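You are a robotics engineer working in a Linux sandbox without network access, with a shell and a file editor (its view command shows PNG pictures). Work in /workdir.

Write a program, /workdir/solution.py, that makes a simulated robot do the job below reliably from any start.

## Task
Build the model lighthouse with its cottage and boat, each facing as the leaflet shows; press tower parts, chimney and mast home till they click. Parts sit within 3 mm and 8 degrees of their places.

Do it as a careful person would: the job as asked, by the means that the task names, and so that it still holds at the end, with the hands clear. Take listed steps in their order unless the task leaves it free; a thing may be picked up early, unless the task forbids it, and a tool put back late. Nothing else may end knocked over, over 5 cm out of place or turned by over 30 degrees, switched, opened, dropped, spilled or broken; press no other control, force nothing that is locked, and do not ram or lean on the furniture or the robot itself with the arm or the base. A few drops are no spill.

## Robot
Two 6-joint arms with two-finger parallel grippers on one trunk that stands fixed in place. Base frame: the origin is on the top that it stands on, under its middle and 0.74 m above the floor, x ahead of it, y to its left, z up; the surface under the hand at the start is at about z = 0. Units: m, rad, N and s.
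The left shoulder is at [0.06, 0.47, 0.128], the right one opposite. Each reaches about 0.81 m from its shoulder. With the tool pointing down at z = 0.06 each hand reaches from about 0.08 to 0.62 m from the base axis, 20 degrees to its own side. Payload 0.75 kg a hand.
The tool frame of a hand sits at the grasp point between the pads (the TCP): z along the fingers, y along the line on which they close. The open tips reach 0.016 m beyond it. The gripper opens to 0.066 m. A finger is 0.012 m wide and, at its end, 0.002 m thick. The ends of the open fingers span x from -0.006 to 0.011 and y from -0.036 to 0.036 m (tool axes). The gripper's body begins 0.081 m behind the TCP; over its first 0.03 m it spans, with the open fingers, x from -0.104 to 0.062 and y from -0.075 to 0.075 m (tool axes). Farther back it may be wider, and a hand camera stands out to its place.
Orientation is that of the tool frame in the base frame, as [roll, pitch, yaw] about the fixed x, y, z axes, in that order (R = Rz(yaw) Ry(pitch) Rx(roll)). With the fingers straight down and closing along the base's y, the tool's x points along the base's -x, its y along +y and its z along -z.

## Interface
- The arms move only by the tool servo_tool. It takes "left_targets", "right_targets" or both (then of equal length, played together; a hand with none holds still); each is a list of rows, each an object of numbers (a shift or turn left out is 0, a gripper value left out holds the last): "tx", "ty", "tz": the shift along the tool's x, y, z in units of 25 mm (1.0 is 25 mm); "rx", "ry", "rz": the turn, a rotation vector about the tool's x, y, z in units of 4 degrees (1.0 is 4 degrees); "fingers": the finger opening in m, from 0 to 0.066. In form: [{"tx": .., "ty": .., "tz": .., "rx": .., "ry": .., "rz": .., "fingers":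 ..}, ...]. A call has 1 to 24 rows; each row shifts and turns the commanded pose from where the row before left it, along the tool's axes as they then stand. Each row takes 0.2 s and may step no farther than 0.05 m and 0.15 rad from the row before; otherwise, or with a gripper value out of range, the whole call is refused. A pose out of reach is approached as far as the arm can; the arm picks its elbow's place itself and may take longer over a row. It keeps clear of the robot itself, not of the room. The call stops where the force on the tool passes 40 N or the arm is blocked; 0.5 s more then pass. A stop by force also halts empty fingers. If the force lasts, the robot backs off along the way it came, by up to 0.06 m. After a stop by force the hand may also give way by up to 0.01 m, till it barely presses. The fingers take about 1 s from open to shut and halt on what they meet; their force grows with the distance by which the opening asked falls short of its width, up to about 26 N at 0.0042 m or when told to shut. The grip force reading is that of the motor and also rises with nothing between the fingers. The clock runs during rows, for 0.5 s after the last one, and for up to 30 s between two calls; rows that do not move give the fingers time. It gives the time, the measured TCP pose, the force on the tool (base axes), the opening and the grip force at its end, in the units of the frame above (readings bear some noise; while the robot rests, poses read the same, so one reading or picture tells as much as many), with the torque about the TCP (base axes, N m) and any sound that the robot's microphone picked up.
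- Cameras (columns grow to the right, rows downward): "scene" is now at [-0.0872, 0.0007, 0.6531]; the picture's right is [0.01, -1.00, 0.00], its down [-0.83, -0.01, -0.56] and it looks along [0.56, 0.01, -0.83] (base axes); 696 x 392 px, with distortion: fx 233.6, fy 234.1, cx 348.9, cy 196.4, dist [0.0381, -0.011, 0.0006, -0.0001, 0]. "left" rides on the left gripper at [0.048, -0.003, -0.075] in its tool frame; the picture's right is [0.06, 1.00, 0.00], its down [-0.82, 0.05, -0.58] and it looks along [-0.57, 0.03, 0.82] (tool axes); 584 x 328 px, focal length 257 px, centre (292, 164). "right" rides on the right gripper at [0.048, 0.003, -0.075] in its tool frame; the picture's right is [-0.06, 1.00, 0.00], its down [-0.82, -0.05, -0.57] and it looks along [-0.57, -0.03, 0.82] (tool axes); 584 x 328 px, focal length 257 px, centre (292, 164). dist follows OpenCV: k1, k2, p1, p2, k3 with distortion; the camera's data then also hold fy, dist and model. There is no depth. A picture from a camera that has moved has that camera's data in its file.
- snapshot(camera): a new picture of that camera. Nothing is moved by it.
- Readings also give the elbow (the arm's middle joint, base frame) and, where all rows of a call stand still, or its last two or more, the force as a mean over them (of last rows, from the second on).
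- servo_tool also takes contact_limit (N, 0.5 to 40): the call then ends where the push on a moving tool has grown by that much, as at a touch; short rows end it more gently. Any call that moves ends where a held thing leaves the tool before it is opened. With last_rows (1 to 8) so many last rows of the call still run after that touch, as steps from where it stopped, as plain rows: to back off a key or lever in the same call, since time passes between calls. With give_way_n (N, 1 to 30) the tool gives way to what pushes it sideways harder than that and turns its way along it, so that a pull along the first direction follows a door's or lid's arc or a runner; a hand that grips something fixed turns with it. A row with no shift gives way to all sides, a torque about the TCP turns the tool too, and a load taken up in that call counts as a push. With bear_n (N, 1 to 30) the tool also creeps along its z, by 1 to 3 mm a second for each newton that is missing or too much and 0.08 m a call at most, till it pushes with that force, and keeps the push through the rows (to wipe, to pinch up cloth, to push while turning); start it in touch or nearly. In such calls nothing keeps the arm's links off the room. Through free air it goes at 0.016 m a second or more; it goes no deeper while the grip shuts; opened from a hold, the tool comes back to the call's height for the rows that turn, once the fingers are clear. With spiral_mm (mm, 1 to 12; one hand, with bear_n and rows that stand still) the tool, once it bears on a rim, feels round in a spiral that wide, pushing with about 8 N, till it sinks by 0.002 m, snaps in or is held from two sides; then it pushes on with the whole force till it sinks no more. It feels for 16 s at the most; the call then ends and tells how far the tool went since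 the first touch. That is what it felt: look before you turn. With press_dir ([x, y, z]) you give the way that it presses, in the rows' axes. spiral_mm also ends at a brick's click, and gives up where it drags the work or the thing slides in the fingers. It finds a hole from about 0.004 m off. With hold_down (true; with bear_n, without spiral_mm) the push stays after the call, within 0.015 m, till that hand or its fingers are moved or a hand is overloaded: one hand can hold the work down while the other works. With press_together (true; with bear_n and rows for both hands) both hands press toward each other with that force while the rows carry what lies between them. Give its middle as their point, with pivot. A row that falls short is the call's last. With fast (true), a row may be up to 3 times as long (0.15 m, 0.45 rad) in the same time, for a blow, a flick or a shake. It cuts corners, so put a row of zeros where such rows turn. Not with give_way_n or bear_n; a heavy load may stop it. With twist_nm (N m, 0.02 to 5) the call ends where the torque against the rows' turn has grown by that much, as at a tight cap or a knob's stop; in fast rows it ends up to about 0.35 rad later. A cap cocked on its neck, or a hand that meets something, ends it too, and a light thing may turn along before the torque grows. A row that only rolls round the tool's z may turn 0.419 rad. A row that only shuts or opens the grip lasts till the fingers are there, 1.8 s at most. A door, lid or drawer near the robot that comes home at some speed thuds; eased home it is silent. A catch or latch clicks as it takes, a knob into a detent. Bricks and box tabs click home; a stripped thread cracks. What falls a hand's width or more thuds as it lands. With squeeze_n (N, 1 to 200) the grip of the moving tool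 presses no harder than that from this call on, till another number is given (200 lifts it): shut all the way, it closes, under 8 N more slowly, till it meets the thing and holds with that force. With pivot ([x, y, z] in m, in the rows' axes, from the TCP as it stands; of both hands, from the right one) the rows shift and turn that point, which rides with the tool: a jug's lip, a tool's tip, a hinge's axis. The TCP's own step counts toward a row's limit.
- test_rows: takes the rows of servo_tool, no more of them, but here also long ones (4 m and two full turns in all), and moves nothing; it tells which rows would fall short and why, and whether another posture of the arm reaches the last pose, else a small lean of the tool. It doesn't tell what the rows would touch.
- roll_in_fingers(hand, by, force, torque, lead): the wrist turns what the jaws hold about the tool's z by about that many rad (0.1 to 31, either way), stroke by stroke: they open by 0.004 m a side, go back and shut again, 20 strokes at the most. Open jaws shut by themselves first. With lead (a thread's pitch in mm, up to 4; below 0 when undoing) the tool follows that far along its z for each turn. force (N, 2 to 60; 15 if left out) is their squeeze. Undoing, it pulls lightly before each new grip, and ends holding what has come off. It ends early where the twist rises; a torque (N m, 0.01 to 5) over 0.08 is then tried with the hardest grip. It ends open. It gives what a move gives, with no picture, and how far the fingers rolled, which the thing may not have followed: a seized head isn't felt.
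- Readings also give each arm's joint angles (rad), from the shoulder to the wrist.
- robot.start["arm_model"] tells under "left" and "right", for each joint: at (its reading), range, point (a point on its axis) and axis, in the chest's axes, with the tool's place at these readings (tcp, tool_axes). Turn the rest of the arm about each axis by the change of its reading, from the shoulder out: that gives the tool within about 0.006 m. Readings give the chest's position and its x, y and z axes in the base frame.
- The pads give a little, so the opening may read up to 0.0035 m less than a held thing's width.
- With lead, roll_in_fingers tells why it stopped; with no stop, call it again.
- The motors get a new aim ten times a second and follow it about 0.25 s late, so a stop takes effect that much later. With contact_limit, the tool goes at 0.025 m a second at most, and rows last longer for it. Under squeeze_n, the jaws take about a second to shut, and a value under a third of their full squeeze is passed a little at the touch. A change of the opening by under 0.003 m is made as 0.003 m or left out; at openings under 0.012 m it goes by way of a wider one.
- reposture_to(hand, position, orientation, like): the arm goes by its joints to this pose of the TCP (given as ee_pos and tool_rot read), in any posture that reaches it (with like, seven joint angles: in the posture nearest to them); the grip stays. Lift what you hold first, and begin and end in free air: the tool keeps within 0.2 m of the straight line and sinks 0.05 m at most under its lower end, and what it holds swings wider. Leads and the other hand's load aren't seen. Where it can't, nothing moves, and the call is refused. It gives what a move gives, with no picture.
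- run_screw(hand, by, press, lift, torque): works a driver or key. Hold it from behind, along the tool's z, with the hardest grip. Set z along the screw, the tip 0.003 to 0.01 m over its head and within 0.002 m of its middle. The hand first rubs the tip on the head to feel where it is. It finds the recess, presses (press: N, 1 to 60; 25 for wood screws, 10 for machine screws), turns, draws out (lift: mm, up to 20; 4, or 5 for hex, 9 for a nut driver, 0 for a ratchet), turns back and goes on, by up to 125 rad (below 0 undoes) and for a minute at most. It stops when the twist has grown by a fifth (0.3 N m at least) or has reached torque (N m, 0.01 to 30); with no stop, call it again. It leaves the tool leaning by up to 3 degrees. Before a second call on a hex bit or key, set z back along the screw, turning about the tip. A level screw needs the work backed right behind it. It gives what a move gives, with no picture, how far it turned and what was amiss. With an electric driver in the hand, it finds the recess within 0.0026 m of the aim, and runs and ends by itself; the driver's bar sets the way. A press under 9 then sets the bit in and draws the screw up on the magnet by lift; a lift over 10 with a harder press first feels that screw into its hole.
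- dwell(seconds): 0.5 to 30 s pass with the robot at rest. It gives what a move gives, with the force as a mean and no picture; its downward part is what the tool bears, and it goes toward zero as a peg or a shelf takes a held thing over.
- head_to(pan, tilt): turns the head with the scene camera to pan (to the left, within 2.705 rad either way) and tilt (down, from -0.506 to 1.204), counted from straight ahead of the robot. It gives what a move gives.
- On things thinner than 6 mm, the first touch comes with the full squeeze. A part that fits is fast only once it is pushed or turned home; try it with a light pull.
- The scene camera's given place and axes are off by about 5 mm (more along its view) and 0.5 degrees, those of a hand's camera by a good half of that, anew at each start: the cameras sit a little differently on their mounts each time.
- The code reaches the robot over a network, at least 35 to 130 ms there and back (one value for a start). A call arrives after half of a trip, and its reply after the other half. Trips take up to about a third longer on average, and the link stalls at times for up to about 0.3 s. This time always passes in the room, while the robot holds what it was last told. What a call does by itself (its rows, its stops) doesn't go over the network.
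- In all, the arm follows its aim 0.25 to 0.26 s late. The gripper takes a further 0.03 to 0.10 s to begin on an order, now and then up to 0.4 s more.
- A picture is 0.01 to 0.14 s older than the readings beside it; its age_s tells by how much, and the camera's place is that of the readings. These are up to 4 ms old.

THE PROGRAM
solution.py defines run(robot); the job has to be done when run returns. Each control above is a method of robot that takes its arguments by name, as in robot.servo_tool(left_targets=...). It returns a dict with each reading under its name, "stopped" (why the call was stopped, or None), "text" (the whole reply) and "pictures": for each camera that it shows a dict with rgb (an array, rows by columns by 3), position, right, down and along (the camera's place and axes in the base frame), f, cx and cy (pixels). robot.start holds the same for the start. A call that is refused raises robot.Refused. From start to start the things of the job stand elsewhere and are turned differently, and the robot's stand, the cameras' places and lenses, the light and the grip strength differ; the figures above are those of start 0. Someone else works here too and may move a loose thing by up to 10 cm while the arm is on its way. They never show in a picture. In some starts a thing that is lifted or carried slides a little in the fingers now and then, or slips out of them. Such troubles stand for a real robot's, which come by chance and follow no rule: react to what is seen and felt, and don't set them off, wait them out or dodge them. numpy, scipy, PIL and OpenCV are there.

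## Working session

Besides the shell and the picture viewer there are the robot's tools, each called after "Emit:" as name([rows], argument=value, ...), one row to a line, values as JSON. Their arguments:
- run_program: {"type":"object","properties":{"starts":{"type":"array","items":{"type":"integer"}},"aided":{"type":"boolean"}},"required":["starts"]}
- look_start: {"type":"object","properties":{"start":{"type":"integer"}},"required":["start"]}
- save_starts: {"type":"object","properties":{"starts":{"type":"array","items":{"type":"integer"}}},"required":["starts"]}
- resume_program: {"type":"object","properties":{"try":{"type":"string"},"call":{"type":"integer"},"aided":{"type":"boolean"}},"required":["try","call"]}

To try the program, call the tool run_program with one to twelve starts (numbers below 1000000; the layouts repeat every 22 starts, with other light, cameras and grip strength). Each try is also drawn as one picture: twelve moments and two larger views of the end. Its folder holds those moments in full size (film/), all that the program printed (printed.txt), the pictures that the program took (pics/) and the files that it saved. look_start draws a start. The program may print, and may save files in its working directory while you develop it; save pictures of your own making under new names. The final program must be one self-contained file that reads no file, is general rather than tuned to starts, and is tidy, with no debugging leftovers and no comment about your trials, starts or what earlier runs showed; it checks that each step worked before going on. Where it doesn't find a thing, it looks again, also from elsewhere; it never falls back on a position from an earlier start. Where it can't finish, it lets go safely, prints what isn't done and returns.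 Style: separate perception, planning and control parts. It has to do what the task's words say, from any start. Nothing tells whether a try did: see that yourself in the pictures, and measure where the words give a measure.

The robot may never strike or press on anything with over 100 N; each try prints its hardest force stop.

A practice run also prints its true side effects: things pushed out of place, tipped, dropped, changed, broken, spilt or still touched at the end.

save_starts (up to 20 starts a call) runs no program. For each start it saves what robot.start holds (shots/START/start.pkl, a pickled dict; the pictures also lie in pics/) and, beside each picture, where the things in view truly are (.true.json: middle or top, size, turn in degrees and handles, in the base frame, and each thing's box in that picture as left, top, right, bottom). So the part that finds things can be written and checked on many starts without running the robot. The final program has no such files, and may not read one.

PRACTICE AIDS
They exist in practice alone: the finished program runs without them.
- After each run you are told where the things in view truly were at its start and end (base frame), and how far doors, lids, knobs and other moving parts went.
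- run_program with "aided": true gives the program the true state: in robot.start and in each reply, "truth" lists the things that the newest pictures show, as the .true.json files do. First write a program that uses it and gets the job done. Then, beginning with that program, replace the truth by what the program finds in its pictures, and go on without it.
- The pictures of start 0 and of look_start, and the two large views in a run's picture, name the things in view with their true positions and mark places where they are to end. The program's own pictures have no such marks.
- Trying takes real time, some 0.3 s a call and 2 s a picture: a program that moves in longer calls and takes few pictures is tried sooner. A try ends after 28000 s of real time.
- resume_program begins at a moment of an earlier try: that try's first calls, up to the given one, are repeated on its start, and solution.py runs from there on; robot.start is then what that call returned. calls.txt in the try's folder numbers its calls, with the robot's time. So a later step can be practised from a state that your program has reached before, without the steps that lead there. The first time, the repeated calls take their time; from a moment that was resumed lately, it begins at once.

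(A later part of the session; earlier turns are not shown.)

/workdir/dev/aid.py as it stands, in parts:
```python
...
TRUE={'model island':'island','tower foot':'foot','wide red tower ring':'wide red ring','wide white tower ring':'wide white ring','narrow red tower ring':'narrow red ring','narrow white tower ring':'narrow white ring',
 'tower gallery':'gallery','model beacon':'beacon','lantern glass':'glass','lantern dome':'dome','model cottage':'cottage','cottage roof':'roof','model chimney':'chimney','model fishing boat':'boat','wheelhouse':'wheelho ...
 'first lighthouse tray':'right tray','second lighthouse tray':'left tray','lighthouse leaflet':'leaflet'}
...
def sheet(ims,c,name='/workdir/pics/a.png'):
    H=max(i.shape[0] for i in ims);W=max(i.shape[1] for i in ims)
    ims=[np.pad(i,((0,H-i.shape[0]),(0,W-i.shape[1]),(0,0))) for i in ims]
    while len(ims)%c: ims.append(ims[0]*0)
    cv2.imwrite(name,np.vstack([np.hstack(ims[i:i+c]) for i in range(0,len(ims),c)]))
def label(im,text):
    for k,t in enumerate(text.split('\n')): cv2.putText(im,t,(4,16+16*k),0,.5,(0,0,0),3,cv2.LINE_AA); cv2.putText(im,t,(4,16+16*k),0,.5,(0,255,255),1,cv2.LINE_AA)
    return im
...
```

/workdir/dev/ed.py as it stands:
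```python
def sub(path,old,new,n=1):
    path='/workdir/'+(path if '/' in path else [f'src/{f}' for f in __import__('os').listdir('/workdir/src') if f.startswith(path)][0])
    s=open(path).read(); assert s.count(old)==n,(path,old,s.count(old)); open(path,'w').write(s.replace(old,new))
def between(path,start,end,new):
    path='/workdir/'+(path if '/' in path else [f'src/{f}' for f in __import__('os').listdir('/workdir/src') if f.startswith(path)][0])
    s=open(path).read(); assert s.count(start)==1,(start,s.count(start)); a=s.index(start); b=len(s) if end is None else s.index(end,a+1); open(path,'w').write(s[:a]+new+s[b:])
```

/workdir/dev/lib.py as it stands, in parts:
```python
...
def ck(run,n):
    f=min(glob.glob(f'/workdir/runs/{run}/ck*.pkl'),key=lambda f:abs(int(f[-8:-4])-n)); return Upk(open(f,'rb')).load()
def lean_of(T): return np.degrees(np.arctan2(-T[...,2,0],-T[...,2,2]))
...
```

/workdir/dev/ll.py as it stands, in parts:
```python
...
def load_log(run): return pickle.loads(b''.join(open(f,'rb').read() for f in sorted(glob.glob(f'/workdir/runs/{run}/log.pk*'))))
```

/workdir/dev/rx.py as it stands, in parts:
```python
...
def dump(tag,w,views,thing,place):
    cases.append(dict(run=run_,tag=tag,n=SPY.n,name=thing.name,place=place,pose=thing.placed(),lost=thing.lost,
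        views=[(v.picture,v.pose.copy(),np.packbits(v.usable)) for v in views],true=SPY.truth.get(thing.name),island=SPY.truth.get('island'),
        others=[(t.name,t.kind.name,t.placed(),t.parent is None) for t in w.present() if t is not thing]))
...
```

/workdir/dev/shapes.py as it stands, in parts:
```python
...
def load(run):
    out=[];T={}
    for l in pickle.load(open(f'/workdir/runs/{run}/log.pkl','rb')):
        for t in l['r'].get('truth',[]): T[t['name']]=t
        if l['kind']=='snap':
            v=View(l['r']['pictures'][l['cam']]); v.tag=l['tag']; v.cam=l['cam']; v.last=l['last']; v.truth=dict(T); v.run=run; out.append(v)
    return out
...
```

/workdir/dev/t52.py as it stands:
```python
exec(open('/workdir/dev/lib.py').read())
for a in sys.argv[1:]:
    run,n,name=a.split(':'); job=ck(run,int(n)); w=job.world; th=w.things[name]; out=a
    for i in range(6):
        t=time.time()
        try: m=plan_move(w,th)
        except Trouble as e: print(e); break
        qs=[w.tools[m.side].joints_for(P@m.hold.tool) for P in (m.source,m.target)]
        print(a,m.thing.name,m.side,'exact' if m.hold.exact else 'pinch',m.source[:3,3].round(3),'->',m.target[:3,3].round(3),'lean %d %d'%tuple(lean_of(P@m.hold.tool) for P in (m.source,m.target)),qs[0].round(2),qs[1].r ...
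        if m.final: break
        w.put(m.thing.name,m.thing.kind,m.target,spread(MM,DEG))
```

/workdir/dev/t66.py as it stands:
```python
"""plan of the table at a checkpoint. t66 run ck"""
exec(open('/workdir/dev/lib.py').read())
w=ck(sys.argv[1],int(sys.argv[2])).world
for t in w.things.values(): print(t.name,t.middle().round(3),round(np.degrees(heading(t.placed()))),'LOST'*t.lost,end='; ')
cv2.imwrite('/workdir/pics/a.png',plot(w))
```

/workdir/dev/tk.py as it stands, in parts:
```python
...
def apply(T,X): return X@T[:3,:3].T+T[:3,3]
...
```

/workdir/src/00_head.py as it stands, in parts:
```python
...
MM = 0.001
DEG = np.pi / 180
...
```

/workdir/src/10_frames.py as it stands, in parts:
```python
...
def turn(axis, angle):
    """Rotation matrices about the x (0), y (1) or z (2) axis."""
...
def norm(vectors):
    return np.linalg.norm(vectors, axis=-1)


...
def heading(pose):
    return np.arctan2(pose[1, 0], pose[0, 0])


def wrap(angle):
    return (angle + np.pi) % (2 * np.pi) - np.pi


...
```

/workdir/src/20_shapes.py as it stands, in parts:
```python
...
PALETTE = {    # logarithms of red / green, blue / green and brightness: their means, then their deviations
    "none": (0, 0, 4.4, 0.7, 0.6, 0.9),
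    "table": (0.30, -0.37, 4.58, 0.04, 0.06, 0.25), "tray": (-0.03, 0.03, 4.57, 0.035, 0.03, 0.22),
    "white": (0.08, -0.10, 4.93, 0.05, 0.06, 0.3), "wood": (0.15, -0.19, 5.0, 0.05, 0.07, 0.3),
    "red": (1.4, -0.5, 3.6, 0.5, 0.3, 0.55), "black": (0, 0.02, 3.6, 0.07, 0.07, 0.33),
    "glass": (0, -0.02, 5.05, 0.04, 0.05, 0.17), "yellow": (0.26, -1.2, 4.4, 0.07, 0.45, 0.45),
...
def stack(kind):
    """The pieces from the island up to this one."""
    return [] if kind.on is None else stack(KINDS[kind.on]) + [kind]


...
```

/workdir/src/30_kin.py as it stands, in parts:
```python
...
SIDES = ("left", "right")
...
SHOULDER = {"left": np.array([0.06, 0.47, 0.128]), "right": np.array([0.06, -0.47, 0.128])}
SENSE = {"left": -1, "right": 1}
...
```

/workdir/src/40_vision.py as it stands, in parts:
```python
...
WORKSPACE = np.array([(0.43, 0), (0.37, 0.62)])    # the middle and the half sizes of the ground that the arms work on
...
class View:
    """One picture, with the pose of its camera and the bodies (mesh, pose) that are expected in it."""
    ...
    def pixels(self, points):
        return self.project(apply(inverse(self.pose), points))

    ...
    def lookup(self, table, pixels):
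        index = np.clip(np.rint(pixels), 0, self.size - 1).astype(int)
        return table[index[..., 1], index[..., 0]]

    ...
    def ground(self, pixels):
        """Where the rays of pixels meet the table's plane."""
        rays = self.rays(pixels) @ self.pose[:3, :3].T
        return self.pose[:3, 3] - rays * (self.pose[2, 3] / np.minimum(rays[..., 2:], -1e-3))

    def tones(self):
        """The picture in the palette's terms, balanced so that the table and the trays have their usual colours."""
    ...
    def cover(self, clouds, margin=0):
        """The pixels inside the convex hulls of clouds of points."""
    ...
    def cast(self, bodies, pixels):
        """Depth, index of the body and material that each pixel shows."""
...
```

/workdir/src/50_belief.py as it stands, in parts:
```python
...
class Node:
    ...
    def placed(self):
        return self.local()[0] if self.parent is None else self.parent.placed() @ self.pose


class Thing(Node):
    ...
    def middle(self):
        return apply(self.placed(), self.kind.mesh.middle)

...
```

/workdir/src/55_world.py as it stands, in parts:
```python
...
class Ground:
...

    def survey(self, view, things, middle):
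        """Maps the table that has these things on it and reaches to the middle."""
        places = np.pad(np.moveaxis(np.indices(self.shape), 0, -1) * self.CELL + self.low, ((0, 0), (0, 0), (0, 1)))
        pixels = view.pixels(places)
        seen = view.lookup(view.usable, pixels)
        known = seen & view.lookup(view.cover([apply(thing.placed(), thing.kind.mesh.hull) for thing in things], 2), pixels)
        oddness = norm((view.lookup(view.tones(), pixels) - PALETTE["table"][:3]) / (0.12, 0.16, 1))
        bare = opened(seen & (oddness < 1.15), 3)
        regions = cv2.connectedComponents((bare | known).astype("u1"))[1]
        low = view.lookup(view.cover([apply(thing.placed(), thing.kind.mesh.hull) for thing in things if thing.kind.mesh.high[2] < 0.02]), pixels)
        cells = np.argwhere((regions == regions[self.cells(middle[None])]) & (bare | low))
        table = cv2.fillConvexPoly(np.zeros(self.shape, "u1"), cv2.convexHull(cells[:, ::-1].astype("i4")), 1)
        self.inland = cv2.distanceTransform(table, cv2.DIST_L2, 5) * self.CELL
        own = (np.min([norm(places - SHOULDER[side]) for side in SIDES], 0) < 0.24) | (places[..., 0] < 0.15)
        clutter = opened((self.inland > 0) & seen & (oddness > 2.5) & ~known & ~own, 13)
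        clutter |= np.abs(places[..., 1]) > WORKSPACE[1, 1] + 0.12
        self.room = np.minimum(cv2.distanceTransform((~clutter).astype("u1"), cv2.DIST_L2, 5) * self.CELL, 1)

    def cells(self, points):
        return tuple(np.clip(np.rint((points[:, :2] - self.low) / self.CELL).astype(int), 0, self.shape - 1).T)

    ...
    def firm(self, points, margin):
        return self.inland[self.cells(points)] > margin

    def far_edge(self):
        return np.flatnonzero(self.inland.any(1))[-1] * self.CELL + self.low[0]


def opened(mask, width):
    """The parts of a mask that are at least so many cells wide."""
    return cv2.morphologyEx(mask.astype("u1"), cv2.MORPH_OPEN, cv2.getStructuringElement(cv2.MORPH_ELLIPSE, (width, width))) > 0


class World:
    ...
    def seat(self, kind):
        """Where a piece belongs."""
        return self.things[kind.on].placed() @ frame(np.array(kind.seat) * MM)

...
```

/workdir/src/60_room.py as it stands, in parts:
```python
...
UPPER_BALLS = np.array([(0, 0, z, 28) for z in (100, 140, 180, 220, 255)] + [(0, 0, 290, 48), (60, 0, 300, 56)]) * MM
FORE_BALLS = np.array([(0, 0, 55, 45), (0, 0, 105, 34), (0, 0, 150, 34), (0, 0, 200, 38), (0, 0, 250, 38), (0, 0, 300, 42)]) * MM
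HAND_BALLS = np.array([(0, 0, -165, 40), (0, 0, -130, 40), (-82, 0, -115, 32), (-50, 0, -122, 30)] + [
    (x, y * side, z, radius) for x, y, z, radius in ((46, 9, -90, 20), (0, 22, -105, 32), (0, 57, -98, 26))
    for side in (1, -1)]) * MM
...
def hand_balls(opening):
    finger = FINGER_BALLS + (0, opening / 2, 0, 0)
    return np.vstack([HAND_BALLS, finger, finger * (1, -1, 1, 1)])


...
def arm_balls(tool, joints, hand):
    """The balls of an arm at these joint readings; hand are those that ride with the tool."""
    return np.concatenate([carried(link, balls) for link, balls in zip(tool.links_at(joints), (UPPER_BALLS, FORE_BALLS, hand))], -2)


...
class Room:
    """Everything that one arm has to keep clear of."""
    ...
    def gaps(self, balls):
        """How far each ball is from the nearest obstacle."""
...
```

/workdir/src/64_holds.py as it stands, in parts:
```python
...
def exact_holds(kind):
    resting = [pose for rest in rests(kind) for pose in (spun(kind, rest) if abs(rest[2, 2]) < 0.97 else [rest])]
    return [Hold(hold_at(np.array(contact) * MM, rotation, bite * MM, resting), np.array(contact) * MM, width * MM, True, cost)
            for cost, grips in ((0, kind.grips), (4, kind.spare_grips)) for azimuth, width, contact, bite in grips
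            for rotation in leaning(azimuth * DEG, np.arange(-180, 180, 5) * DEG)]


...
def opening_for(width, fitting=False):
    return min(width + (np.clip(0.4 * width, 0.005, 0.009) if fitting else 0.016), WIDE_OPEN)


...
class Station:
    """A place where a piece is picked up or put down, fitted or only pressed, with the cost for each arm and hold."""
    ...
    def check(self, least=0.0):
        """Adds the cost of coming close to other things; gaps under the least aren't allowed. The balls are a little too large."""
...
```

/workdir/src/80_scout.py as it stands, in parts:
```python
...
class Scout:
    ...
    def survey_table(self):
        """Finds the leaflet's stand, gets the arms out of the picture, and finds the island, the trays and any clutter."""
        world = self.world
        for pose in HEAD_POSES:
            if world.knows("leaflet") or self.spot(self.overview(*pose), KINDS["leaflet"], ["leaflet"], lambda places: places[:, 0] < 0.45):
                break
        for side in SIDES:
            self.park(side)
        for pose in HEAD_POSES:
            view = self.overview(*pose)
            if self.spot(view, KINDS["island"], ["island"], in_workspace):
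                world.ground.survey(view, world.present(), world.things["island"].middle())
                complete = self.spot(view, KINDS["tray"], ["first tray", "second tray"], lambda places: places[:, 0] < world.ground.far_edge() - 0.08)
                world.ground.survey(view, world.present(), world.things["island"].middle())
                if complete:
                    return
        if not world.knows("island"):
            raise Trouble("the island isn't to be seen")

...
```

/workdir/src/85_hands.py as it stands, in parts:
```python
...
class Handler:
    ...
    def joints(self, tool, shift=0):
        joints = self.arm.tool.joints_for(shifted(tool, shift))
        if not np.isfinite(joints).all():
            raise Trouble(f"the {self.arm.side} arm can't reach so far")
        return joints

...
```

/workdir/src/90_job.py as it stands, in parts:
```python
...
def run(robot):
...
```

View /workdir/pics/a.png

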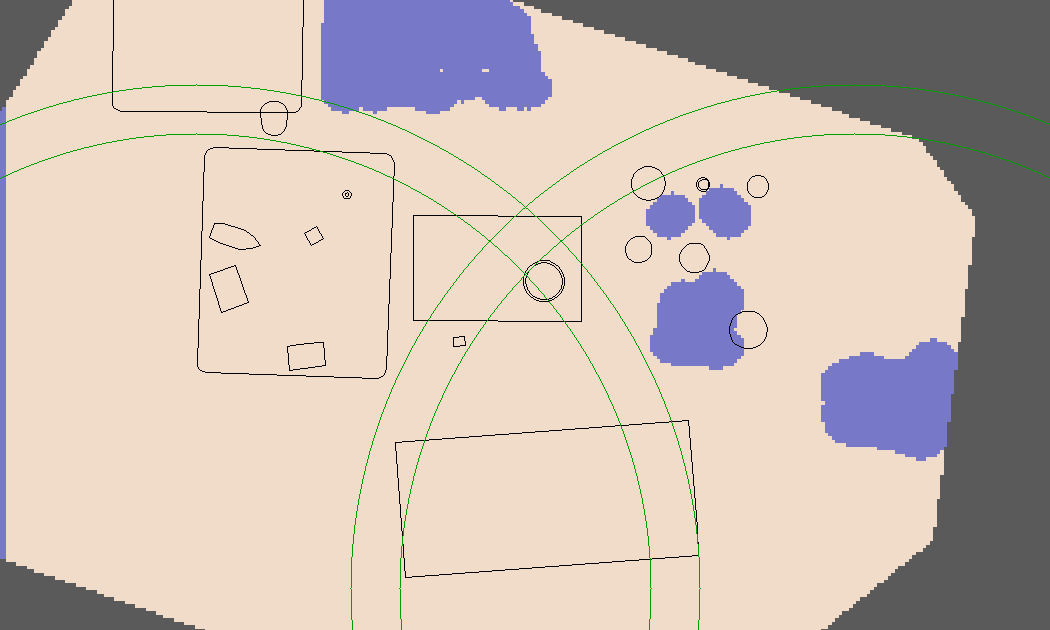

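```bash
cd /workdir/dev; cat > t67.py <<'EOF'
"""scene pictures of runs. t67 run..."""
exec(open('/workdir/dev/lib.py').read())
ims=[]
for a in sys.argv[1:]:
    f=f'/workdir/cases/scene_{a}.pkl'
    if not os.path.exists(f):
        st,log=__import__('ll').load_log(a); pickle.dump((st,log[:60]),open(f,'wb'))
    st,log=pickle.load(open(f,'rb')); R=[r for n,k,r in log if r and n=='snapshot' and k['camera']=='scene']
    ims.append(label(np.ascontiguousarray(np.asarray(R[1]['pictures']['scene']['rgb'])[...,::-1]),a))
sheet(ims,2,'/workdir/pics/a.png')
EOF
cat aid.py | head -60; python3 t67.py 038_start6 038_start5
```

```text
np.set_printoptions(suppress=True, precision=3, linewidth=190)
TRUE={'model island':'island','tower foot':'foot','wide red tower ring':'wide red ring','wide white tower ring':'wide white ring','narrow red tower ring':'narrow red ring','narrow white tower ring':'narrow white ring',
 'tower gallery':'gallery','model beacon':'beacon','lantern glass':'glass','lantern dome':'dome','model cottage':'cottage','cottage roof':'roof','model chimney':'chimney','model fishing boat':'boat','wheelhouse':'wheelhouse','model mast':'mast',
 'first lighthouse tray':'right tray','second lighthouse tray':'left tray','lighthouse leaflet':'leaflet'}
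def true_pose(t):
    c=np.array(t['centre'])
    if t['tilt']>45:
        R=turn(2,t['yaw']*DEG)@turn(0,np.pi/2); return frame(c-R[:,2]*t['size'][2]/2,R)
    return frame([c[0],c[1],t['foot_top_z'][0]],turn(2,t['yaw']*DEG))
def draw(view,bodies,ks=None,s=2,crop=None,rot=True,gamma=.8):
    im=cv2.resize((255*(view.image[...,::-1]/255)**gamma).clip(0,255).astype('u1'),None,fx=s,fy=s,interpolation=cv2.INTER_CUBIC)
    for k in (range(len(bodies)) if ks is None else ks):
        o=view.outline([bodies[k]]+bodies[:k]+bodies[k+1:],250)
        if o is None: continue
        for p in (view.pixels(apply(bodies[k][1],o.points))+.5)*s-.5: cv2.circle(im,(int(round(p[0]*4)),int(round(p[1]*4))),3,(0,255,0),-1,cv2.LINE_AA,2)
    if crop is not None:
        x0,y0,w,h=crop; x0=int(np.clip(x0,0,view.size[0]-w)); y0=int(np.clip(y0,0,view.size[1]-h)); im=im[int(y0*s):int(y0*s)+int(h*s),int(x0*s):int(x0*s)+int(w*s)]
    return np.ascontiguousarray(im[::-1,::-1] if rot else im)
def sheet(ims,c,name='/workdir/pics/a.png'):
    H=max(i.shape[0] for i in ims);W=max(i.shape[1] for i in ims)
    ims=[np.pad(i,((0,H-i.shape[0]),(0,W-i.shape[1]),(0,0))) for i in ims]
    while len(ims)%c: ims.append(ims[0]*0)
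    cv2.imwrite(name,np.vstack([np.hstack(ims[i:i+c]) for i in range(0,len(ims),c)]))
def label(im,text):
    for k,t in enumerate(text.split('\n')): cv2.putText(im,t,(4,16+16*k),0,.5,(0,0,0),3,cv2.LINE_AA); cv2.putText(im,t,(4,16+16*k),0,.5,(0,255,255),1,cv2.LINE_AA)
    return im
def six(d): return '[%s | %s]'%(' '.join('%.1f'%v for v in d[:3]/MM),' '.join('%.1f'%v for v in d[3:]/DEG))
```

View /workdir/pics/a.png

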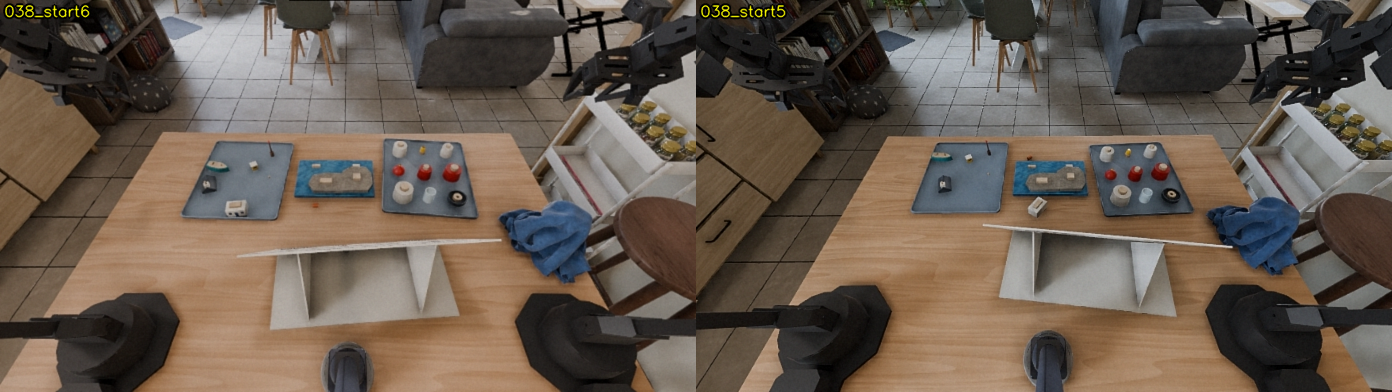

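```bash
cd /workdir/dev; export OMP_NUM_THREADS=1; cat > t68.py <<'EOF'
exec(open('/workdir/dev/lib.py').read())
for d in sorted(glob.glob('/workdir/runs/03[2-9]_start*')+glob.glob('/workdir/runs/04*_start*')):
    a=os.path.basename(d); f=f'/workdir/cases/scene_{a}.pkl'
    if not os.path.exists(f):
        try: st,log=__import__('ll').load_log(a)
        except Exception as e: continue
        pickle.dump((st,log[:60]),open(f,'wb'))
    st,log=pickle.load(open(f,'rb')); R=[r for n,k,r in log if r and n=='snapshot' and k['camera']=='scene']
    if len(R)<2: continue
    v=View(R[1]['pictures']['scene']); T=v.tones(); logs=np.log(v.image+8); cast=np.array([logs[9,9,0]-logs[9,9,1],logs[9,9,2]-logs[9,9,1],logs[9,9].mean()])-T[9,9]
    def med(x0,x1,y0,y1): P=np.mgrid[x0:x1:.01,y0:y1:.01,0:1].reshape(3,-1).T; return np.median(v.lookup(T,v.pixels(P)),0)
    print(a,'cast',cast.round(2),'table',med(.25,.33,.3,.5).round(2),'tray',med(.5,.6,.22,.32).round(2),'floor',med(.85,1.,.1,.5).round(2),'odd %.2f'%norm((med(.85,1.,.1,.5)-PALETTE['table'][:3])/(.12,.16,1)))
EOF
python3 t68.py
```

```text
037_start12 cast [-0.01  0.02  0.18] table [ 0.26 -0.29  4.74] tray [-0.03  0.01  4.68] floor [ 0.14 -0.17  4.7 ] odd 1.84
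037_start13 cast [-0.03  0.02  0.16] table [ 0.27 -0.31  4.75] tray [-0.07  0.05  4.57] floor [ 0.05 -0.05  4.77] odd 2.91
037_start14 cast [-0.    0.04  0.24] table [ 0.26 -0.31  4.76] tray [-0.05  0.01  4.55] floor [ 0.13 -0.15  4.45] odd 1.99
037_start15 cast [-0.03  0.03  0.19] table [ 0.26 -0.29  4.79] tray [-0.07  0.03  4.5 ] floor [ 0.09 -0.09  4.57] odd 2.49
037_start16 cast [-0.    0.03  0.35] table [ 0.25 -0.29  4.73] tray [-0.01 -0.03  4.58] floor [ 0.15 -0.19  4.6 ] odd 1.69
037_start17 cast [ 0.05 -0.03  0.14] table [ 0.29 -0.36  4.69] tray [-0.05  0.03  4.45] floor [ 0.09 -0.06  4.51] odd 2.61
037_start18 cast [ 0.02 -0.04  0.16] table [ 0.24 -0.26  4.84] tray [-0.06  0.04  4.55] floor [ 0.08 -0.07  4.59] odd 2.61
037_start19 cast [-0.03 -0.01  0.04] table [ 0.26 -0.28  4.84] tray [-0.07  0.06  4.41] floor [ 0.09 -0.1   4.42] odd 2.44
037_start20 cast [0.   0.   0.19] table [ 0.27 -0.32  4.66] tray [-0.04  0.02  4.59] floor [ 0.04 -0.05  4.83] odd 2.96
037_start21 cast [-0.01  0.06  0.36] table [ 0.22 -0.23  4.85] tray [-0.03 -0.01  4.67] floor [ 0.1  -0.12  4.69] odd 2.27
037_start4 cast [-0.03  0.01  0.27] table [ 0.26 -0.3   4.74] tray [-0.04  0.01  4.54] floor [ 0.1  -0.11  4.6 ] odd 2.33
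037_start9 cast [ 0.   -0.03  0.21] table [ 0.27 -0.31  4.76] tray [-0.06  0.03  4.54] floor [ 0.05 -0.03  4.79] odd 3.01
038_start1 cast [-0.05  0.07  0.57] table [ 0.24 -0.28  4.76] tray [-0.02 -0.01  4.57] floor [ 0.08 -0.1   4.69] odd 2.53
038_start15 cast [-0.03  0.03  0.19] table [ 0.26 -0.29  4.78] tray [-0.07  0.03  4.5 ] floor [ 0.09 -0.09  4.57] odd 2.49
038_start2 cast [-0.03 -0.    0.3 ] table [ 0.27 -0.31  4.75] tray [-0.06  0.03  4.53] floor [ 0.07 -0.08  4.76] odd 2.67
038_start20 cast [0.   0.   0.19] table [ 0.27 -0.32  4.66] tray [-0.04  0.02  4.59] floor [ 0.04 -0.05  4.83] odd 2.96
038_start3 cast [-0.04  0.04  0.22] table [ 0.26 -0.3   4.77] tray [-0.05  0.02  4.6 ] floor [ 0.07 -0.07  4.74] odd 2.64
038_start31 cast [ 0.   -0.01  0.17] table [ 0.29 -0.36  4.66] tray [-0.06  0.04  4.53] floor [ 0.02 -0.01  4.93] odd 3.25
038_start35 cast [0.01 0.03 0.19] table [ 0.27 -0.31  4.73] tray [-0.04  0.01  4.52] floor [ 0.13 -0.15  4.6 ] odd 1.97
038_start39 cast [ 0.01 -0.06  0.18] table [ 0.26 -0.29  4.78] tray [-0.05  0.02  4.42] floor [ 0.13 -0.15  4.19] odd 2.00
038_start4 cast [-0.03  0.01  0.27] table [ 0.26 -0.3   4.74] tray [-0.04  0.01  4.53] floor [ 0.1  -0.11  4.6 ] odd 2.33
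038_start40 cast [-0.06  0.04  0.25] table [ 0.24 -0.25  4.8 ] tray [-0.02 -0.01  4.61] floor [ 0.05 -0.06  4.81] odd 2.81
038_start5 cast [-0.05  0.06  0.14] table [ 0.27 -0.31  4.8 ] tray [-0.08  0.04  4.57] floor [ 0.04 -0.05  4.81] odd 2.97
038_start6 cast [-0.03  0.07  0.21] table [ 0.24 -0.26  4.79] tray [-0.03 -0.01  4.64] floor [ 0.05 -0.06  4.88] odd 2.88
```

```bash
cd /workdir; cat > /tmp/e1.py <<'EOF'
from ed import *
between('55','''    def survey(self, view, things, middle):''','''    def cells(self, points):''','''    def survey(self, view, things, middle):
        """Maps the table that has these things on it and lies around the middle."""
        places = np.pad(np.moveaxis(np.indices(self.shape), 0, -1) * self.CELL + self.low, ((0, 0), (0, 0), (0, 1)))
        edges = [table_edge(view, middle, azimuth * DEG) for azimuth in (-90, 0, 90)]
        self.inland = np.min([distance - (places - middle) @ outward for outward, distance in edges], 0)
        pixels = view.pixels(places)
        free = view.usable & ~view.cover([apply(thing.placed(), thing.kind.mesh.hull) for thing in things], 2)
        oddness = norm((view.lookup(view.tones(), pixels) - PALETTE["table"][:3]) / (0.12, 0.16, 1))
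        own = (np.min([norm(places - SHOULDER[side]) for side in SIDES], 0) < 0.24) | (places[..., 0] < 0.15)
        clutter = opened((self.inland > 0) & view.lookup(free, pixels) & (oddness > 2.5) & ~own, 13)
        clutter |= np.abs(places[..., 1]) > WORKSPACE[1, 1] + 0.12
        self.room = np.minimum(cv2.distanceTransform((~clutter).astype("u1"), cv2.DIST_L2, 5) * self.CELL, 1)

''')
sub('55','''
    def far_edge(self):
        return np.flatnonzero(self.inland.any(1))[-1] * self.CELL + self.low[0]

''','''

def table_edge(view, middle, azimuth):
    """The line in about this direction from the middle at which the table's warm colour ends: its normal and its distance."""
    axes, distances = turn(2, azimuth + np.arange(-12, 12.1, 1.5) * DEG), np.arange(0.08, 0.9, 0.005)
    lines = np.pad(np.stack(np.meshgrid(distances, np.linspace(-0.35, 0.35, 70), indexing="ij"), -1), ((0, 0), (0, 0), (0, 1)))
    inner, outer = (view.lookup(view.tones(), view.pixels(middle * (1, 1, 0) + (lines + (gap, 0, 0)) @ np.swapaxes(axes, 1, 2)[:, None]))
                    for gap in (-0.012, 0.012))
    steps = np.clip((inner - outer) @ (1, -1, 0), -0.15, 0.15).mean(-1)
    angle, distance = np.unravel_index(steps.argmax(), steps.shape)
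    return axes[angle, :, 0], distances[distance]

''')
sub('80','''lambda places: places[:, 0] < world.ground.far_edge() - 0.08)''','''lambda places: world.ground.firm(places, 0.08))''')
EOF
PYTHONPATH=dev python3 /tmp/e1.py; cd dev; export OMP_NUM_THREADS=1; cat > t69.py <<'EOF'
exec(open('/workdir/dev/lib.py').read())
def cases():
    for f in sorted(glob.glob('/workdir/cases/scene_*.pkl')):
        st,log=pickle.load(open(f,'rb')); R=[r for n,k,r in log if r and n=='snapshot' and k['camera']=='scene']
        yield f[21:-4],R[1]['pictures']['scene'],[t for r in [st]+R for t in r.get('truth') or []]
    for a in sorted(os.listdir('/workdir/shots'),key=int):
        st=pickle.load(open(f'/workdir/shots/{a}/start.pkl','rb')); tr=json.load(open(glob.glob(f'/workdir/shots/{a}/**/*scene.true.json',recursive=True)[0])); yield a,st['pictures']['scene'],tr if isinstance(tr,list) else tr['things']
for i,(a,pic,tr) in enumerate(cases()):
    T={TRUE[t['name']]:t for t in tr if t['name'] in TRUE}; v=View(pic)
    if 'island' not in T: continue
    m=np.array(T['island']['centre']); E=[table_edge(v,m,z*DEG) for z in(-90,0,90)]
    print(a[-7:],' '.join('%.2f/%d'%(d+m@o,round(np.degrees(np.arctan2(o[1],o[0]))-z)) for (o,d),z in zip(E,(-90,0,90))),end='\n' if i%4==3 else ' | ')
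EOF
python3 t69.py
```

```text
Traceback (most recent call last):
  File "/workdir/dev/t69.py", line 8, in <module>
    for i,(a,pic,tr) in enumerate(cases()):
                        ~~~~~~~~~^^^^^^^^^
  File "/workdir/dev/t69.py", line 5, in cases
    yield f[21:-4],R[1]['pictures']['scene'],[t for r in [st]+R for t in r.get('truth') or []]
                   ~^^^
IndexError: list index out of range
```

```bash
cd /workdir; python3 dev/sm.py 038_start15 | sed -n '14,26p'|cut -c1-220; cd dev; export OMP_NUM_THREADS=1; python3 t52.py 038_start15:1142:wheelhouse 038_start15:1199:wheelhouse; python3 t66.py 038_start15 1199
```

```text
  332 inspect nrr   wwr@336:.36 wwr@339:.34 True [-0.2 -0.3 2.2 | 0.1 -1.5 -0.0]
  339 press again nrr  
  339 nrr R36 top x1 p9  snap
  370 nwr R30 > 29 x1 p0 
  415 inspect nwr   nwr@422:.39 wwr@422:.32 True [-1.6 0.1 2.5 | 0.0 -1.4 0.0]
  422 press again nwr  
  422 nwr R36 top x1 p6  snap
  453 gallery R35 > 35 x1 p0  glass@469:.25
  500 inspect gallery   wwr@506:.36 True [-0.4 -0.2 1.6 | 0.2 0.3 -0.1]
  506 press again gallery  
  506 gallery R39 top x1 p21  snap
  541 beacon R35 > 34 x1 p0 
  591 inspect beacon   wwr@598:.38 True [1.1 0.3 -0.3 | -0.1 -2.0 0.1] [1.1 0.3 -0.3 | -0.1 -2.0 0.1]
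038_start15:1142:wheelhouse wheelhouse left exact [0.493 0.232 0.004] -> [0.594 0.209 0.022] lean 19 19 [ 0.55  0.43  1.72 -0.15  0.66  0.2 ] [ 0.54  0.76  1.07 -0.3   1.05  0.67] 0s
no arm can bring the wheelhouse to its place
leaflet [ 0.241 -0.068  0.133] 85 ; island [ 0.571 -0.062  0.02 ] 90 ; first tray [0.592 0.23  0.006] -90 ; second tray [ 0.586 -0.345  0.006] -93 ; foot [ 0.553 -0.128  0.055] 90 ; Traceback (most recent call last):
  File "/workdir/dev/t66.py", line 4, in <module>
    for t in w.things.values(): print(t.name,t.middle().round(3),round(np.degrees(heading(t.placed()))),'LOST'*t.lost,end='; ')
                                                                                                        ~~~~~~^~~~~~~
TypeError: can't multiply sequence by non-int of type 'numpy.bool'
```

View /workdir/pics/a.png

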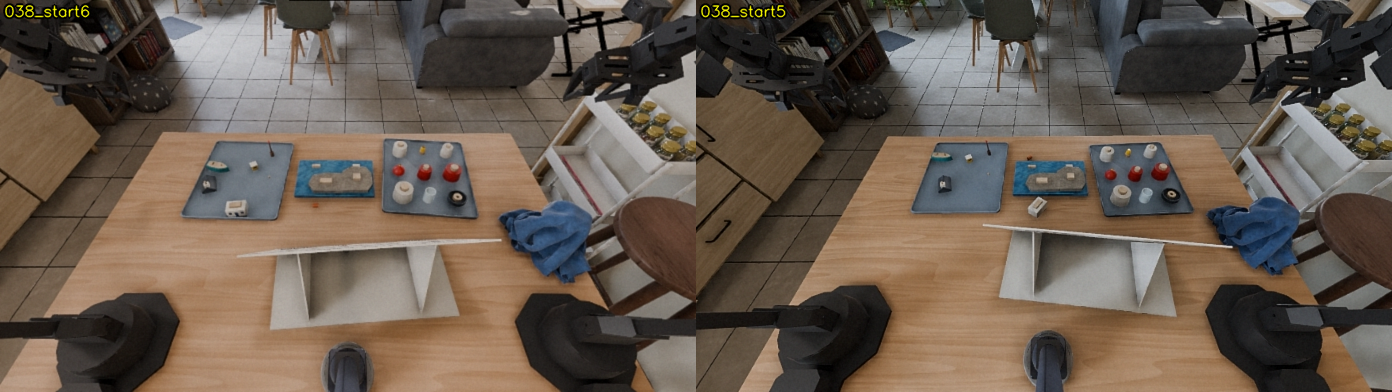

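```bash
cd /workdir/dev; export OMP_NUM_THREADS=1; sed -i "s/        yield f\[21:-4\]/        if len(R)>1: yield f[21:-4]/" t69.py; python3 t69.py; sed -i "s/'LOST'\*t.lost/'LOST'*bool(t.lost)/; s/^for t in w.things.values(): print/for t in [t for t in w.things.values() if t.parent is None]: print/" t66.py; python3 t66.py 038_start15 1199; cd ..; python3 dev/sm.py 038_start15 | grep -A5 " 1077 "|cut -c1-220; grep -n "^== 11[4-9]" runs/038_start15/log.txt
```

```text
start12 0.17/0 0.75/0 0.62/0 | start13 0.13/-3 0.76/0 0.61/0 | start14 0.18/2 0.76/0 0.63/0 | start15 0.18/-3 0.79/0 0.56/2
start16 0.14/-6 0.75/2 0.57/0 | start17 0.25/0 0.75/2 0.57/2 | start18 0.14/4 0.77/2 0.67/2 | start19 0.21/3 0.76/2 0.63/0
start20 0.17/2 0.77/3 0.66/2 | start21 0.16/0 0.76/-2 0.63/0 | _start4 0.20/-3 0.76/2 0.56/2 | _start9 0.60/-2 0.76/0 0.60/3
_start1 0.22/4 0.75/3 0.58/2 | start15 0.18/-3 0.79/0 0.56/2 | _start2 0.20/-3 0.76/0 0.56/2 | start20 0.17/2 0.77/3 0.66/2
_start3 0.22/3 0.76/-2 0.62/0 | start31 0.19/2 0.73/-3 0.61/0 | start35 0.13/-3 0.76/0 0.61/2 | start39 0.25/-2 0.77/2 0.55/2
_start4 0.19/-4 0.76/2 0.56/2 | start40 0.14/3 0.77/2 0.25/-6 | _start5 0.63/-2 0.73/2 0.61/0 | _start6 0.10/-2 0.74/0 0.20/0
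0 0.18/0 0.77/2 0.22/-10 | 1 0.23/6 0.75/0 0.59/0 | 2 0.20/-3 0.78/0 0.55/12 | 3 0.18/0 0.75/0 0.63/-2
4 0.19/-4 0.77/0 0.08/2 | 5 0.18/2 0.73/0 0.13/0 | 6 0.14/-4 0.72/-3 0.23/-3 | 7 0.18/3 0.75/2 0.61/2
8 0.23/-6 0.74/0 0.12/-2 | 9 0.07/-10 0.75/3 0.60/2 | 10 0.18/2 0.73/4 0.26/-12 | 11 0.18/0 1.35/-12 0.04/12
12 0.17/2 0.65/-6 0.04/12 | 13 0.14/-2 0.76/0 0.69/-12 | 14 0.18/2 0.76/0 0.62/2 | 15 0.17/-4 0.80/0 0.11/-2
16 0.16/-4 0.74/-4 0.18/3 | 17 0.23/-2 0.75/3 0.13/-2 | 18 0.14/4 0.75/0 0.69/0 | 19 0.19/2 0.76/0 0.63/0
20 0.18/3 0.77/3 0.66/3 | 21 0.18/2 0.75/-3 0.63/0 | 22 0.21/4 0.75/-2 0.19/-4 | 23 0.23/6 0.76/2 0.20/-6
44 0.17/0 0.74/0 0.21/-8 | 45 0.24/8 0.74/2 0.18/-4 | 110 0.20/3 0.74/4 0.61/2 | 111 0.22/6 0.76/2 0.64/0
112 0.21/-2 0.77/-3 0.62/-12 | 113 0.20/2 0.74/2 0.24/-12 | 114 0.19/-3 0.76/-2 0.57/0 | 115 0.17/2 0.70/-6 0.61/2
116 0.02/-9 0.74/-7 0.68/0 | 117 0.15/-2 0.75/-2 0.09/6 | 118 0.67/-2 0.75/2 0.13/-6 | 119 0.27/12 0.74/-4 0.15/0
120 0.16/-2 0.75/4 0.61/0 | 121 0.17/0 0.71/10 0.06/9 | 122 0.25/-6 0.73/-2 0.62/0 | 123 0.61/-2 0.75/2 0.60/2
124 0.12/-6 0.75/0 0.61/0 | 125 0.19/-2 0.80/0 0.03/9 | 126 0.68/-3 0.75/0 0.06/3 | 127 0.28/2 0.60/-7 0.57/0
128 0.15/6 0.76/0 0.66/0 | 129 0.20/4 0.75/3 0.10/6 | leaflet [ 0.241 -0.068  0.133] 85 ; island [ 0.571 -0.062  0.02 ] 90 ; first tray [0.592 0.23  0.006] -90 ; second tray [ 0.586 -0.345  0.006] -93 ; wheelhouse [0.493 0.232 0.014] -112 ; mast [0.692 0.159 0.036] 0 ; holder [ 0.686 -0.348  0.01 ] 0 LOST; peg [0.692 0.159 0.008] 0 ;   1077 examine chimney   0.82 0.80 True err[-0.2 2.9 0.5] tilt 90/90
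  1084 chimney L-45 > 46 x1 p18  snap
  1142 examine boat   0.68 m3984 True err[-1.3 2.1 -0.4] yaw 0 tilt 0/0
  1146 boat L45 > 44 x1 p9 
  1199 inspect boat   True [0.1 1.1 0.5 | -0.6 -0.6 0.8] [0.1 1.1 0.5 | -0.6 -0.6 0.8] [T1206 no arm can bring the wheelhouse to its place]
  1206 examine wheelhouse   0.77 True err[-1.3 1.4 -1.0] yaw 0 tilt 0/0 [T1209 no arm can bring the wheelhouse to its place]
1146:== 1142 inspect chimney
1149:== 1142 examine boat [0.575 0.208 0.018]
1156:== 1146 pick boat left exact w5 lean 45 at [0.556 0.202 0.039] q [ 0.77  0.88  1.02 -0.89  1.37  1.85]
1182:== 1173 fit boat left exact w5 lean 44 at [0.609 0.02  0.053] q [ 0.69  0.98  0.78  0.04  0.64 -0.14]
1208:== 1199 inspect boat
```

View /workdir/pics/a.png

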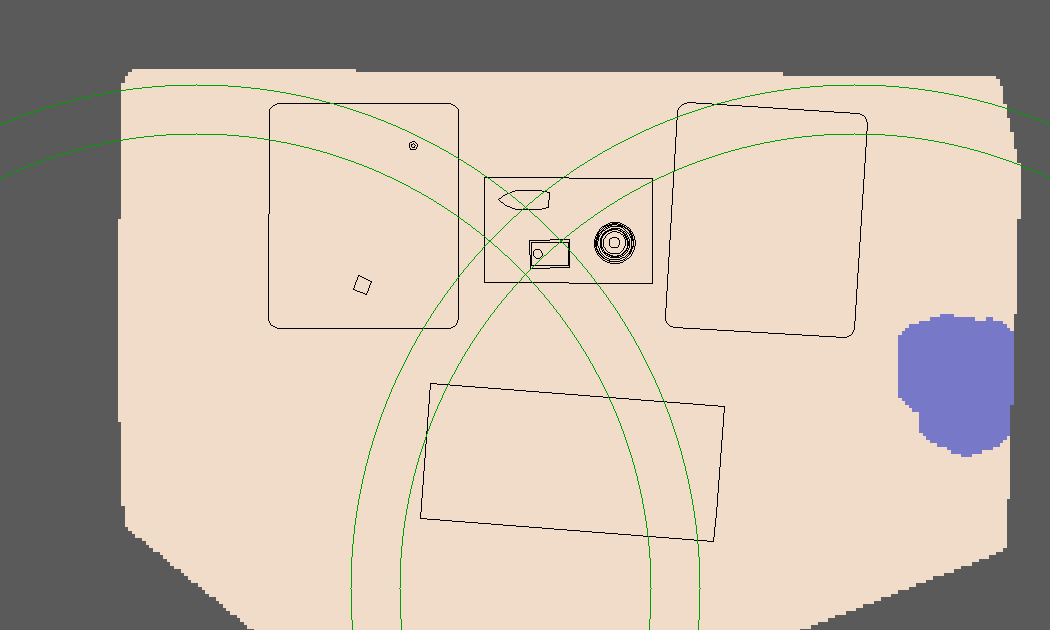

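```bash
cd /workdir; cat > /tmp/e1.py <<'EOF'
from ed import *
sub('55','''        edges = [table_edge(view, middle, azimuth * DEG) for azimuth in (-90, 0, 90)]
        self.inland = np.min([distance - (places - middle) @ outward for outward, distance in edges], 0)
''','''        edges = [table_edge(view, (middle[0] + 0.07, 0, 0), 0, 0.5)]
        edges += [table_edge(view, (WORKSPACE[0, 0], SHOULDER[side][1], 0), -SENSE[side] * 90 * DEG, 0.3) for side in SIDES]
        self.inland = np.min([distance - places @ outward for outward, distance in edges], 0)
''')
between('55','def table_edge(','def opened(','''def table_edge(view, start, azimuth, half_length):
    """The line, going out from a start toward about this azimuth, at which the table's warm colour ends: its normal and its distance."""
    axes, distances = turn(2, azimuth + np.arange(-9, 9.1, 1.5) * DEG), np.arange(0, 0.5, 0.005)
    lines = np.stack(np.meshgrid(distances, np.arange(-half_length, half_length, 0.01), 0, indexing="ij"), -1)[:, :, 0]
    inner, outer = (view.lookup(view.tones(), view.pixels((lines + (gap, 0, 0)) @ np.swapaxes(axes, 1, 2)[:, None] + start))
                    for gap in (-0.012, 0.012))
    steps = np.clip((inner - outer) @ (1, -1, 0), -0.25, 0.25).mean(-1)
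    angle, distance = np.unravel_index(steps.argmax(), steps.shape)
    return axes[angle, :, 0], distances[distance] + axes[angle, :, 0] @ start


''')
EOF
PYTHONPATH=dev python3 /tmp/e1.py; cd dev; export OMP_NUM_THREADS=1; sed -i "s/E=\[table_edge(v,m,z\*DEG) for z in(-90,0,90)\]/E=[table_edge(v,s,z*DEG,h) for s,z,h in(((.43,-.47,0),-90,.3),((m[0]+.07,0,0),0,.5),((.43,.47,0),90,.3))]/; s/d+m@o/d/" t69.py; python3 t69.py; cat > t70.py <<'EOF'
"""why holds at the seat fail. t70 run:ck:name"""
exec(open('/workdir/dev/lib.py').read())
for a in sys.argv[1:]:
    run,n,name=a.split(':'); w=ck(run,int(n)).world; th=w.things[name]; H=exact_holds(th.kind)
    st=Station(w,th,H,w.seat(th.kind),True); ik={s:st.costs[s].copy() for s in SIDES}; st.check(); print(a,w.seat(th.kind)[:3,3])
    for s in SIDES:
        print(s,w.tools[s].errors[:9].round(3))
        for i in np.argsort(ik[s])[:9]:
            if not np.isfinite(ik[s][i]): break
            h=st.holds[st.hold[i]]; hand=np.vstack([hand_balls(opening_for(h.width,True)),hand_balls(h.width)[len(HAND_BALLS):]]); loc=np.vstack([UPPER_BALLS,FORE_BALLS,hand])
            B=arm_balls(w.tools[s],st.joints[s][:,i],hand); g=Room(w,[th]).gaps(B); k,j=np.unravel_index((g+.12*B[0,:,3]).argmin(),g.shape)
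            print('  w%.0f lean %d az %d'%(h.width/MM,lean_of(st.tools[i]),np.degrees(wrap(heading(st.tools[i])+np.pi))),'ik %.1f chk %.1f'%(ik[s][i],st.costs[s][i]),st.joints[s][0,i].round(2),'gap %.1f'%(g[k,j]/MM),k,(loc[j]/MM).round(),B[k,j,:3].round(3))
EOF
echo; python3 t70.py 038_start15:1206:wheelhouse
```

```text
start12 0.82/6 0.75/0 0.61/0 | start13 0.63/-2 0.76/0 0.61/0 | start14 0.61/-2 0.76/0 0.62/2 | start15 0.68/0 0.79/0 0.57/0
start16 0.64/-9 0.75/0 0.57/0 | start17 0.67/0 0.75/2 0.58/0 | start18 0.61/2 0.77/0 0.68/0 | start19 0.62/-2 0.76/0 0.63/0
start20 0.74/2 0.77/2 0.68/0 | start21 0.60/-3 0.75/-2 0.64/0 | _start4 0.67/-3 0.76/0 0.57/0 | _start9 0.61/-2 0.76/0 0.61/2
_start1 0.62/-3 0.75/2 0.59/0 | start15 0.68/0 0.79/0 0.57/0 | _start2 0.66/-3 0.76/0 0.57/0 | start20 0.74/2 0.77/2 0.68/0
_start3 0.62/-2 0.76/0 0.62/0 | start31 0.62/-2 0.74/2 0.63/-2 | start35 0.62/-3 0.76/0 0.62/0 | start39 0.69/-2 0.76/2 0.56/0
_start4 0.63/-8 0.77/0 0.57/0 | start40 0.62/2 0.76/0 0.68/0 | _start5 0.63/-2 0.74/0 0.60/0 | _start6 0.59/2 0.73/0 0.67/0
0 0.68/2 0.76/4 0.63/-6 | 1 0.61/-4 0.75/2 0.58/2 | 2 0.67/-2 0.78/0 0.57/9 | 3 0.66/2 0.76/0 0.62/0
4 0.46/-2 0.59/-4 0.57/0 | 5 0.66/2 0.73/2 0.64/-9 | 6 0.57/0 0.73/-2 0.87/-3 | 7 0.59/-2 0.74/0 0.62/0
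8 0.66/-2 0.74/0 0.58/-4 | 9 0.63/-2 0.76/2 0.60/2 | 10 0.61/-2 0.73/3 0.67/-9 | 11 0.63/-2 0.76/0 0.56/9
12 0.81/4 0.63/2 0.63/-2 | 13 0.66/0 0.76/0 0.62/-2 | 14 0.65/2 0.76/0 0.61/2 | 15 0.66/-2 0.79/0 0.57/0
16 0.58/8 0.75/0 0.59/-3 | 17 0.67/0 0.74/0 0.57/2 | 18 0.74/3 0.76/-2 0.69/0 | 19 0.61/-3 0.76/2 0.63/0
20 0.71/-2 0.77/2 0.68/0 | 21 0.60/-3 0.75/-2 0.64/0 | 22 0.66/2 0.75/-2 0.64/-9 | 23 0.64/-2 0.75/0 0.58/6
44 0.63/-2 0.74/0 0.62/0 | 45 0.65/0 0.74/2 0.65/-6 | 110 0.61/-3 0.74/0 0.61/2 | 111 0.65/2 0.76/0 0.62/0
112 0.68/-2 0.77/-2 0.57/-3 | 113 0.66/2 0.75/0 0.60/0 | 114 0.66/-2 0.76/0 0.55/2 | 115 0.61/0 0.72/-2 0.62/0
116 0.61/2 0.77/0 0.68/0 | 117 0.76/0 0.74/2 0.61/0 | 118 0.67/-2 0.74/2 0.54/2 | 119 0.59/-4 0.76/0 0.65/-3
120 0.62/-3 0.76/2 0.61/0 | 121 0.65/2 0.64/3 0.63/-6 | 122 0.57/-9 0.73/-2 0.61/0 | 123 0.62/-2 0.74/-2 0.61/0
124 0.62/-2 0.75/0 0.61/0 | 125 0.65/-6 0.80/0 0.59/-9 | 126 0.67/-3 0.75/0 0.58/0 | 127 0.56/8 0.77/3 0.57/0
128 0.54/-9 0.76/0 0.67/0 | 129 0.63/0 0.74/-2 0.64/0 | 
038_start15:1206:wheelhouse [ 0.615 -0.017  0.034]
left [-0.025  0.006  0.     0.081 -0.02  -0.025 -0.003  0.005  0.003]
  w27 lean 50 az -44 ik 5.8 chk inf [ 0.73  1.04  0.69  0.03  0.56 -0.11] gap -1.9 0 [ 15. -35. -43.   6.] [ 0.556 -0.008  0.073]
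  w27 lean 55 az -43 ik 6.7 chk inf [ 0.73  0.99  0.84  0.09  0.38 -0.17] gap -6.2 0 [ 15. -35. -43.   6.] [ 0.554 -0.007  0.069]
  w27 lean -55 az 136 ik 32.1 chk inf [0.73 0.98 0.87 0.1  0.36 2.96] gap -6.2 0 [-10.  35. -43.   6.] [ 0.554 -0.007  0.069]
right [ 0.013  0.012 -0.008 -0.051 -0.018  0.034 -0.006  0.001  0.004]
  w20 lean 59 az 0 ik 2.9 chk inf [ 0.86  1.1   0.66 -0.98  0.88  1.33] gap -16.0 0 [ 10. -28. -65.  16.] [ 0.546 -0.045  0.077]
  w20 lean 54 az 0 ik 3.6 chk inf [ 0.85  1.14  0.53 -0.82  0.95  1.16] gap -21.0 0 [ 60.   0. 300.  56.] [ 0.249 -0.243  0.2  ]
  w27 lean 44 az 45 ik 5.0 chk inf [ 0.64  0.96  0.78  0.23  0.64 -0.28] gap -30.9 2 [   0.  -22. -105.   32.] [ 0.556 -0.108  0.181]
  w27 lean 49 az 45 ik 5.4 chk inf [ 0.63  0.91  0.93  0.32  0.47 -0.37] gap -32.0 2 [   0.  -22. -105.   32.] [ 0.549 -0.115  0.172]
  w27 lean 39 az 45 ik 6.5 chk inf [ 0.64  1.05  0.58  0.18  0.85 -0.23] gap -33.5 0 [  0.   0. 300.  42.] [ 0.523 -0.111  0.211]
  w27 lean 54 az 45 ik 8.4 chk inf [ 0.63  0.88  1.03  0.49  0.32 -0.54] gap -32.0 2 [   0.  -22. -105.   32.] [ 0.544 -0.121  0.161]
  w20 lean -59 az -179 ik 8.6 chk inf [ 0.86  1.1   0.68 -1.    0.88 -1.79] gap -16.0 0 [ -6.  28. -65.  16.] [ 0.546 -0.045  0.077]
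  w20 lean -54 az -179 ik 8.7 chk inf [ 0.85  1.12  0.58 -0.83  0.93 -1.95] gap -20.3 0 [ 60.   0. 300.  56.] [ 0.248 -0.243  0.204]
  w27 lean -49 az -134 ik 11.1 chk inf [0.63 0.9  0.96 0.33 0.45 2.76] gap -32.0 2 [   0.   22. -105.   32.] [ 0.547 -0.117  0.168]
```

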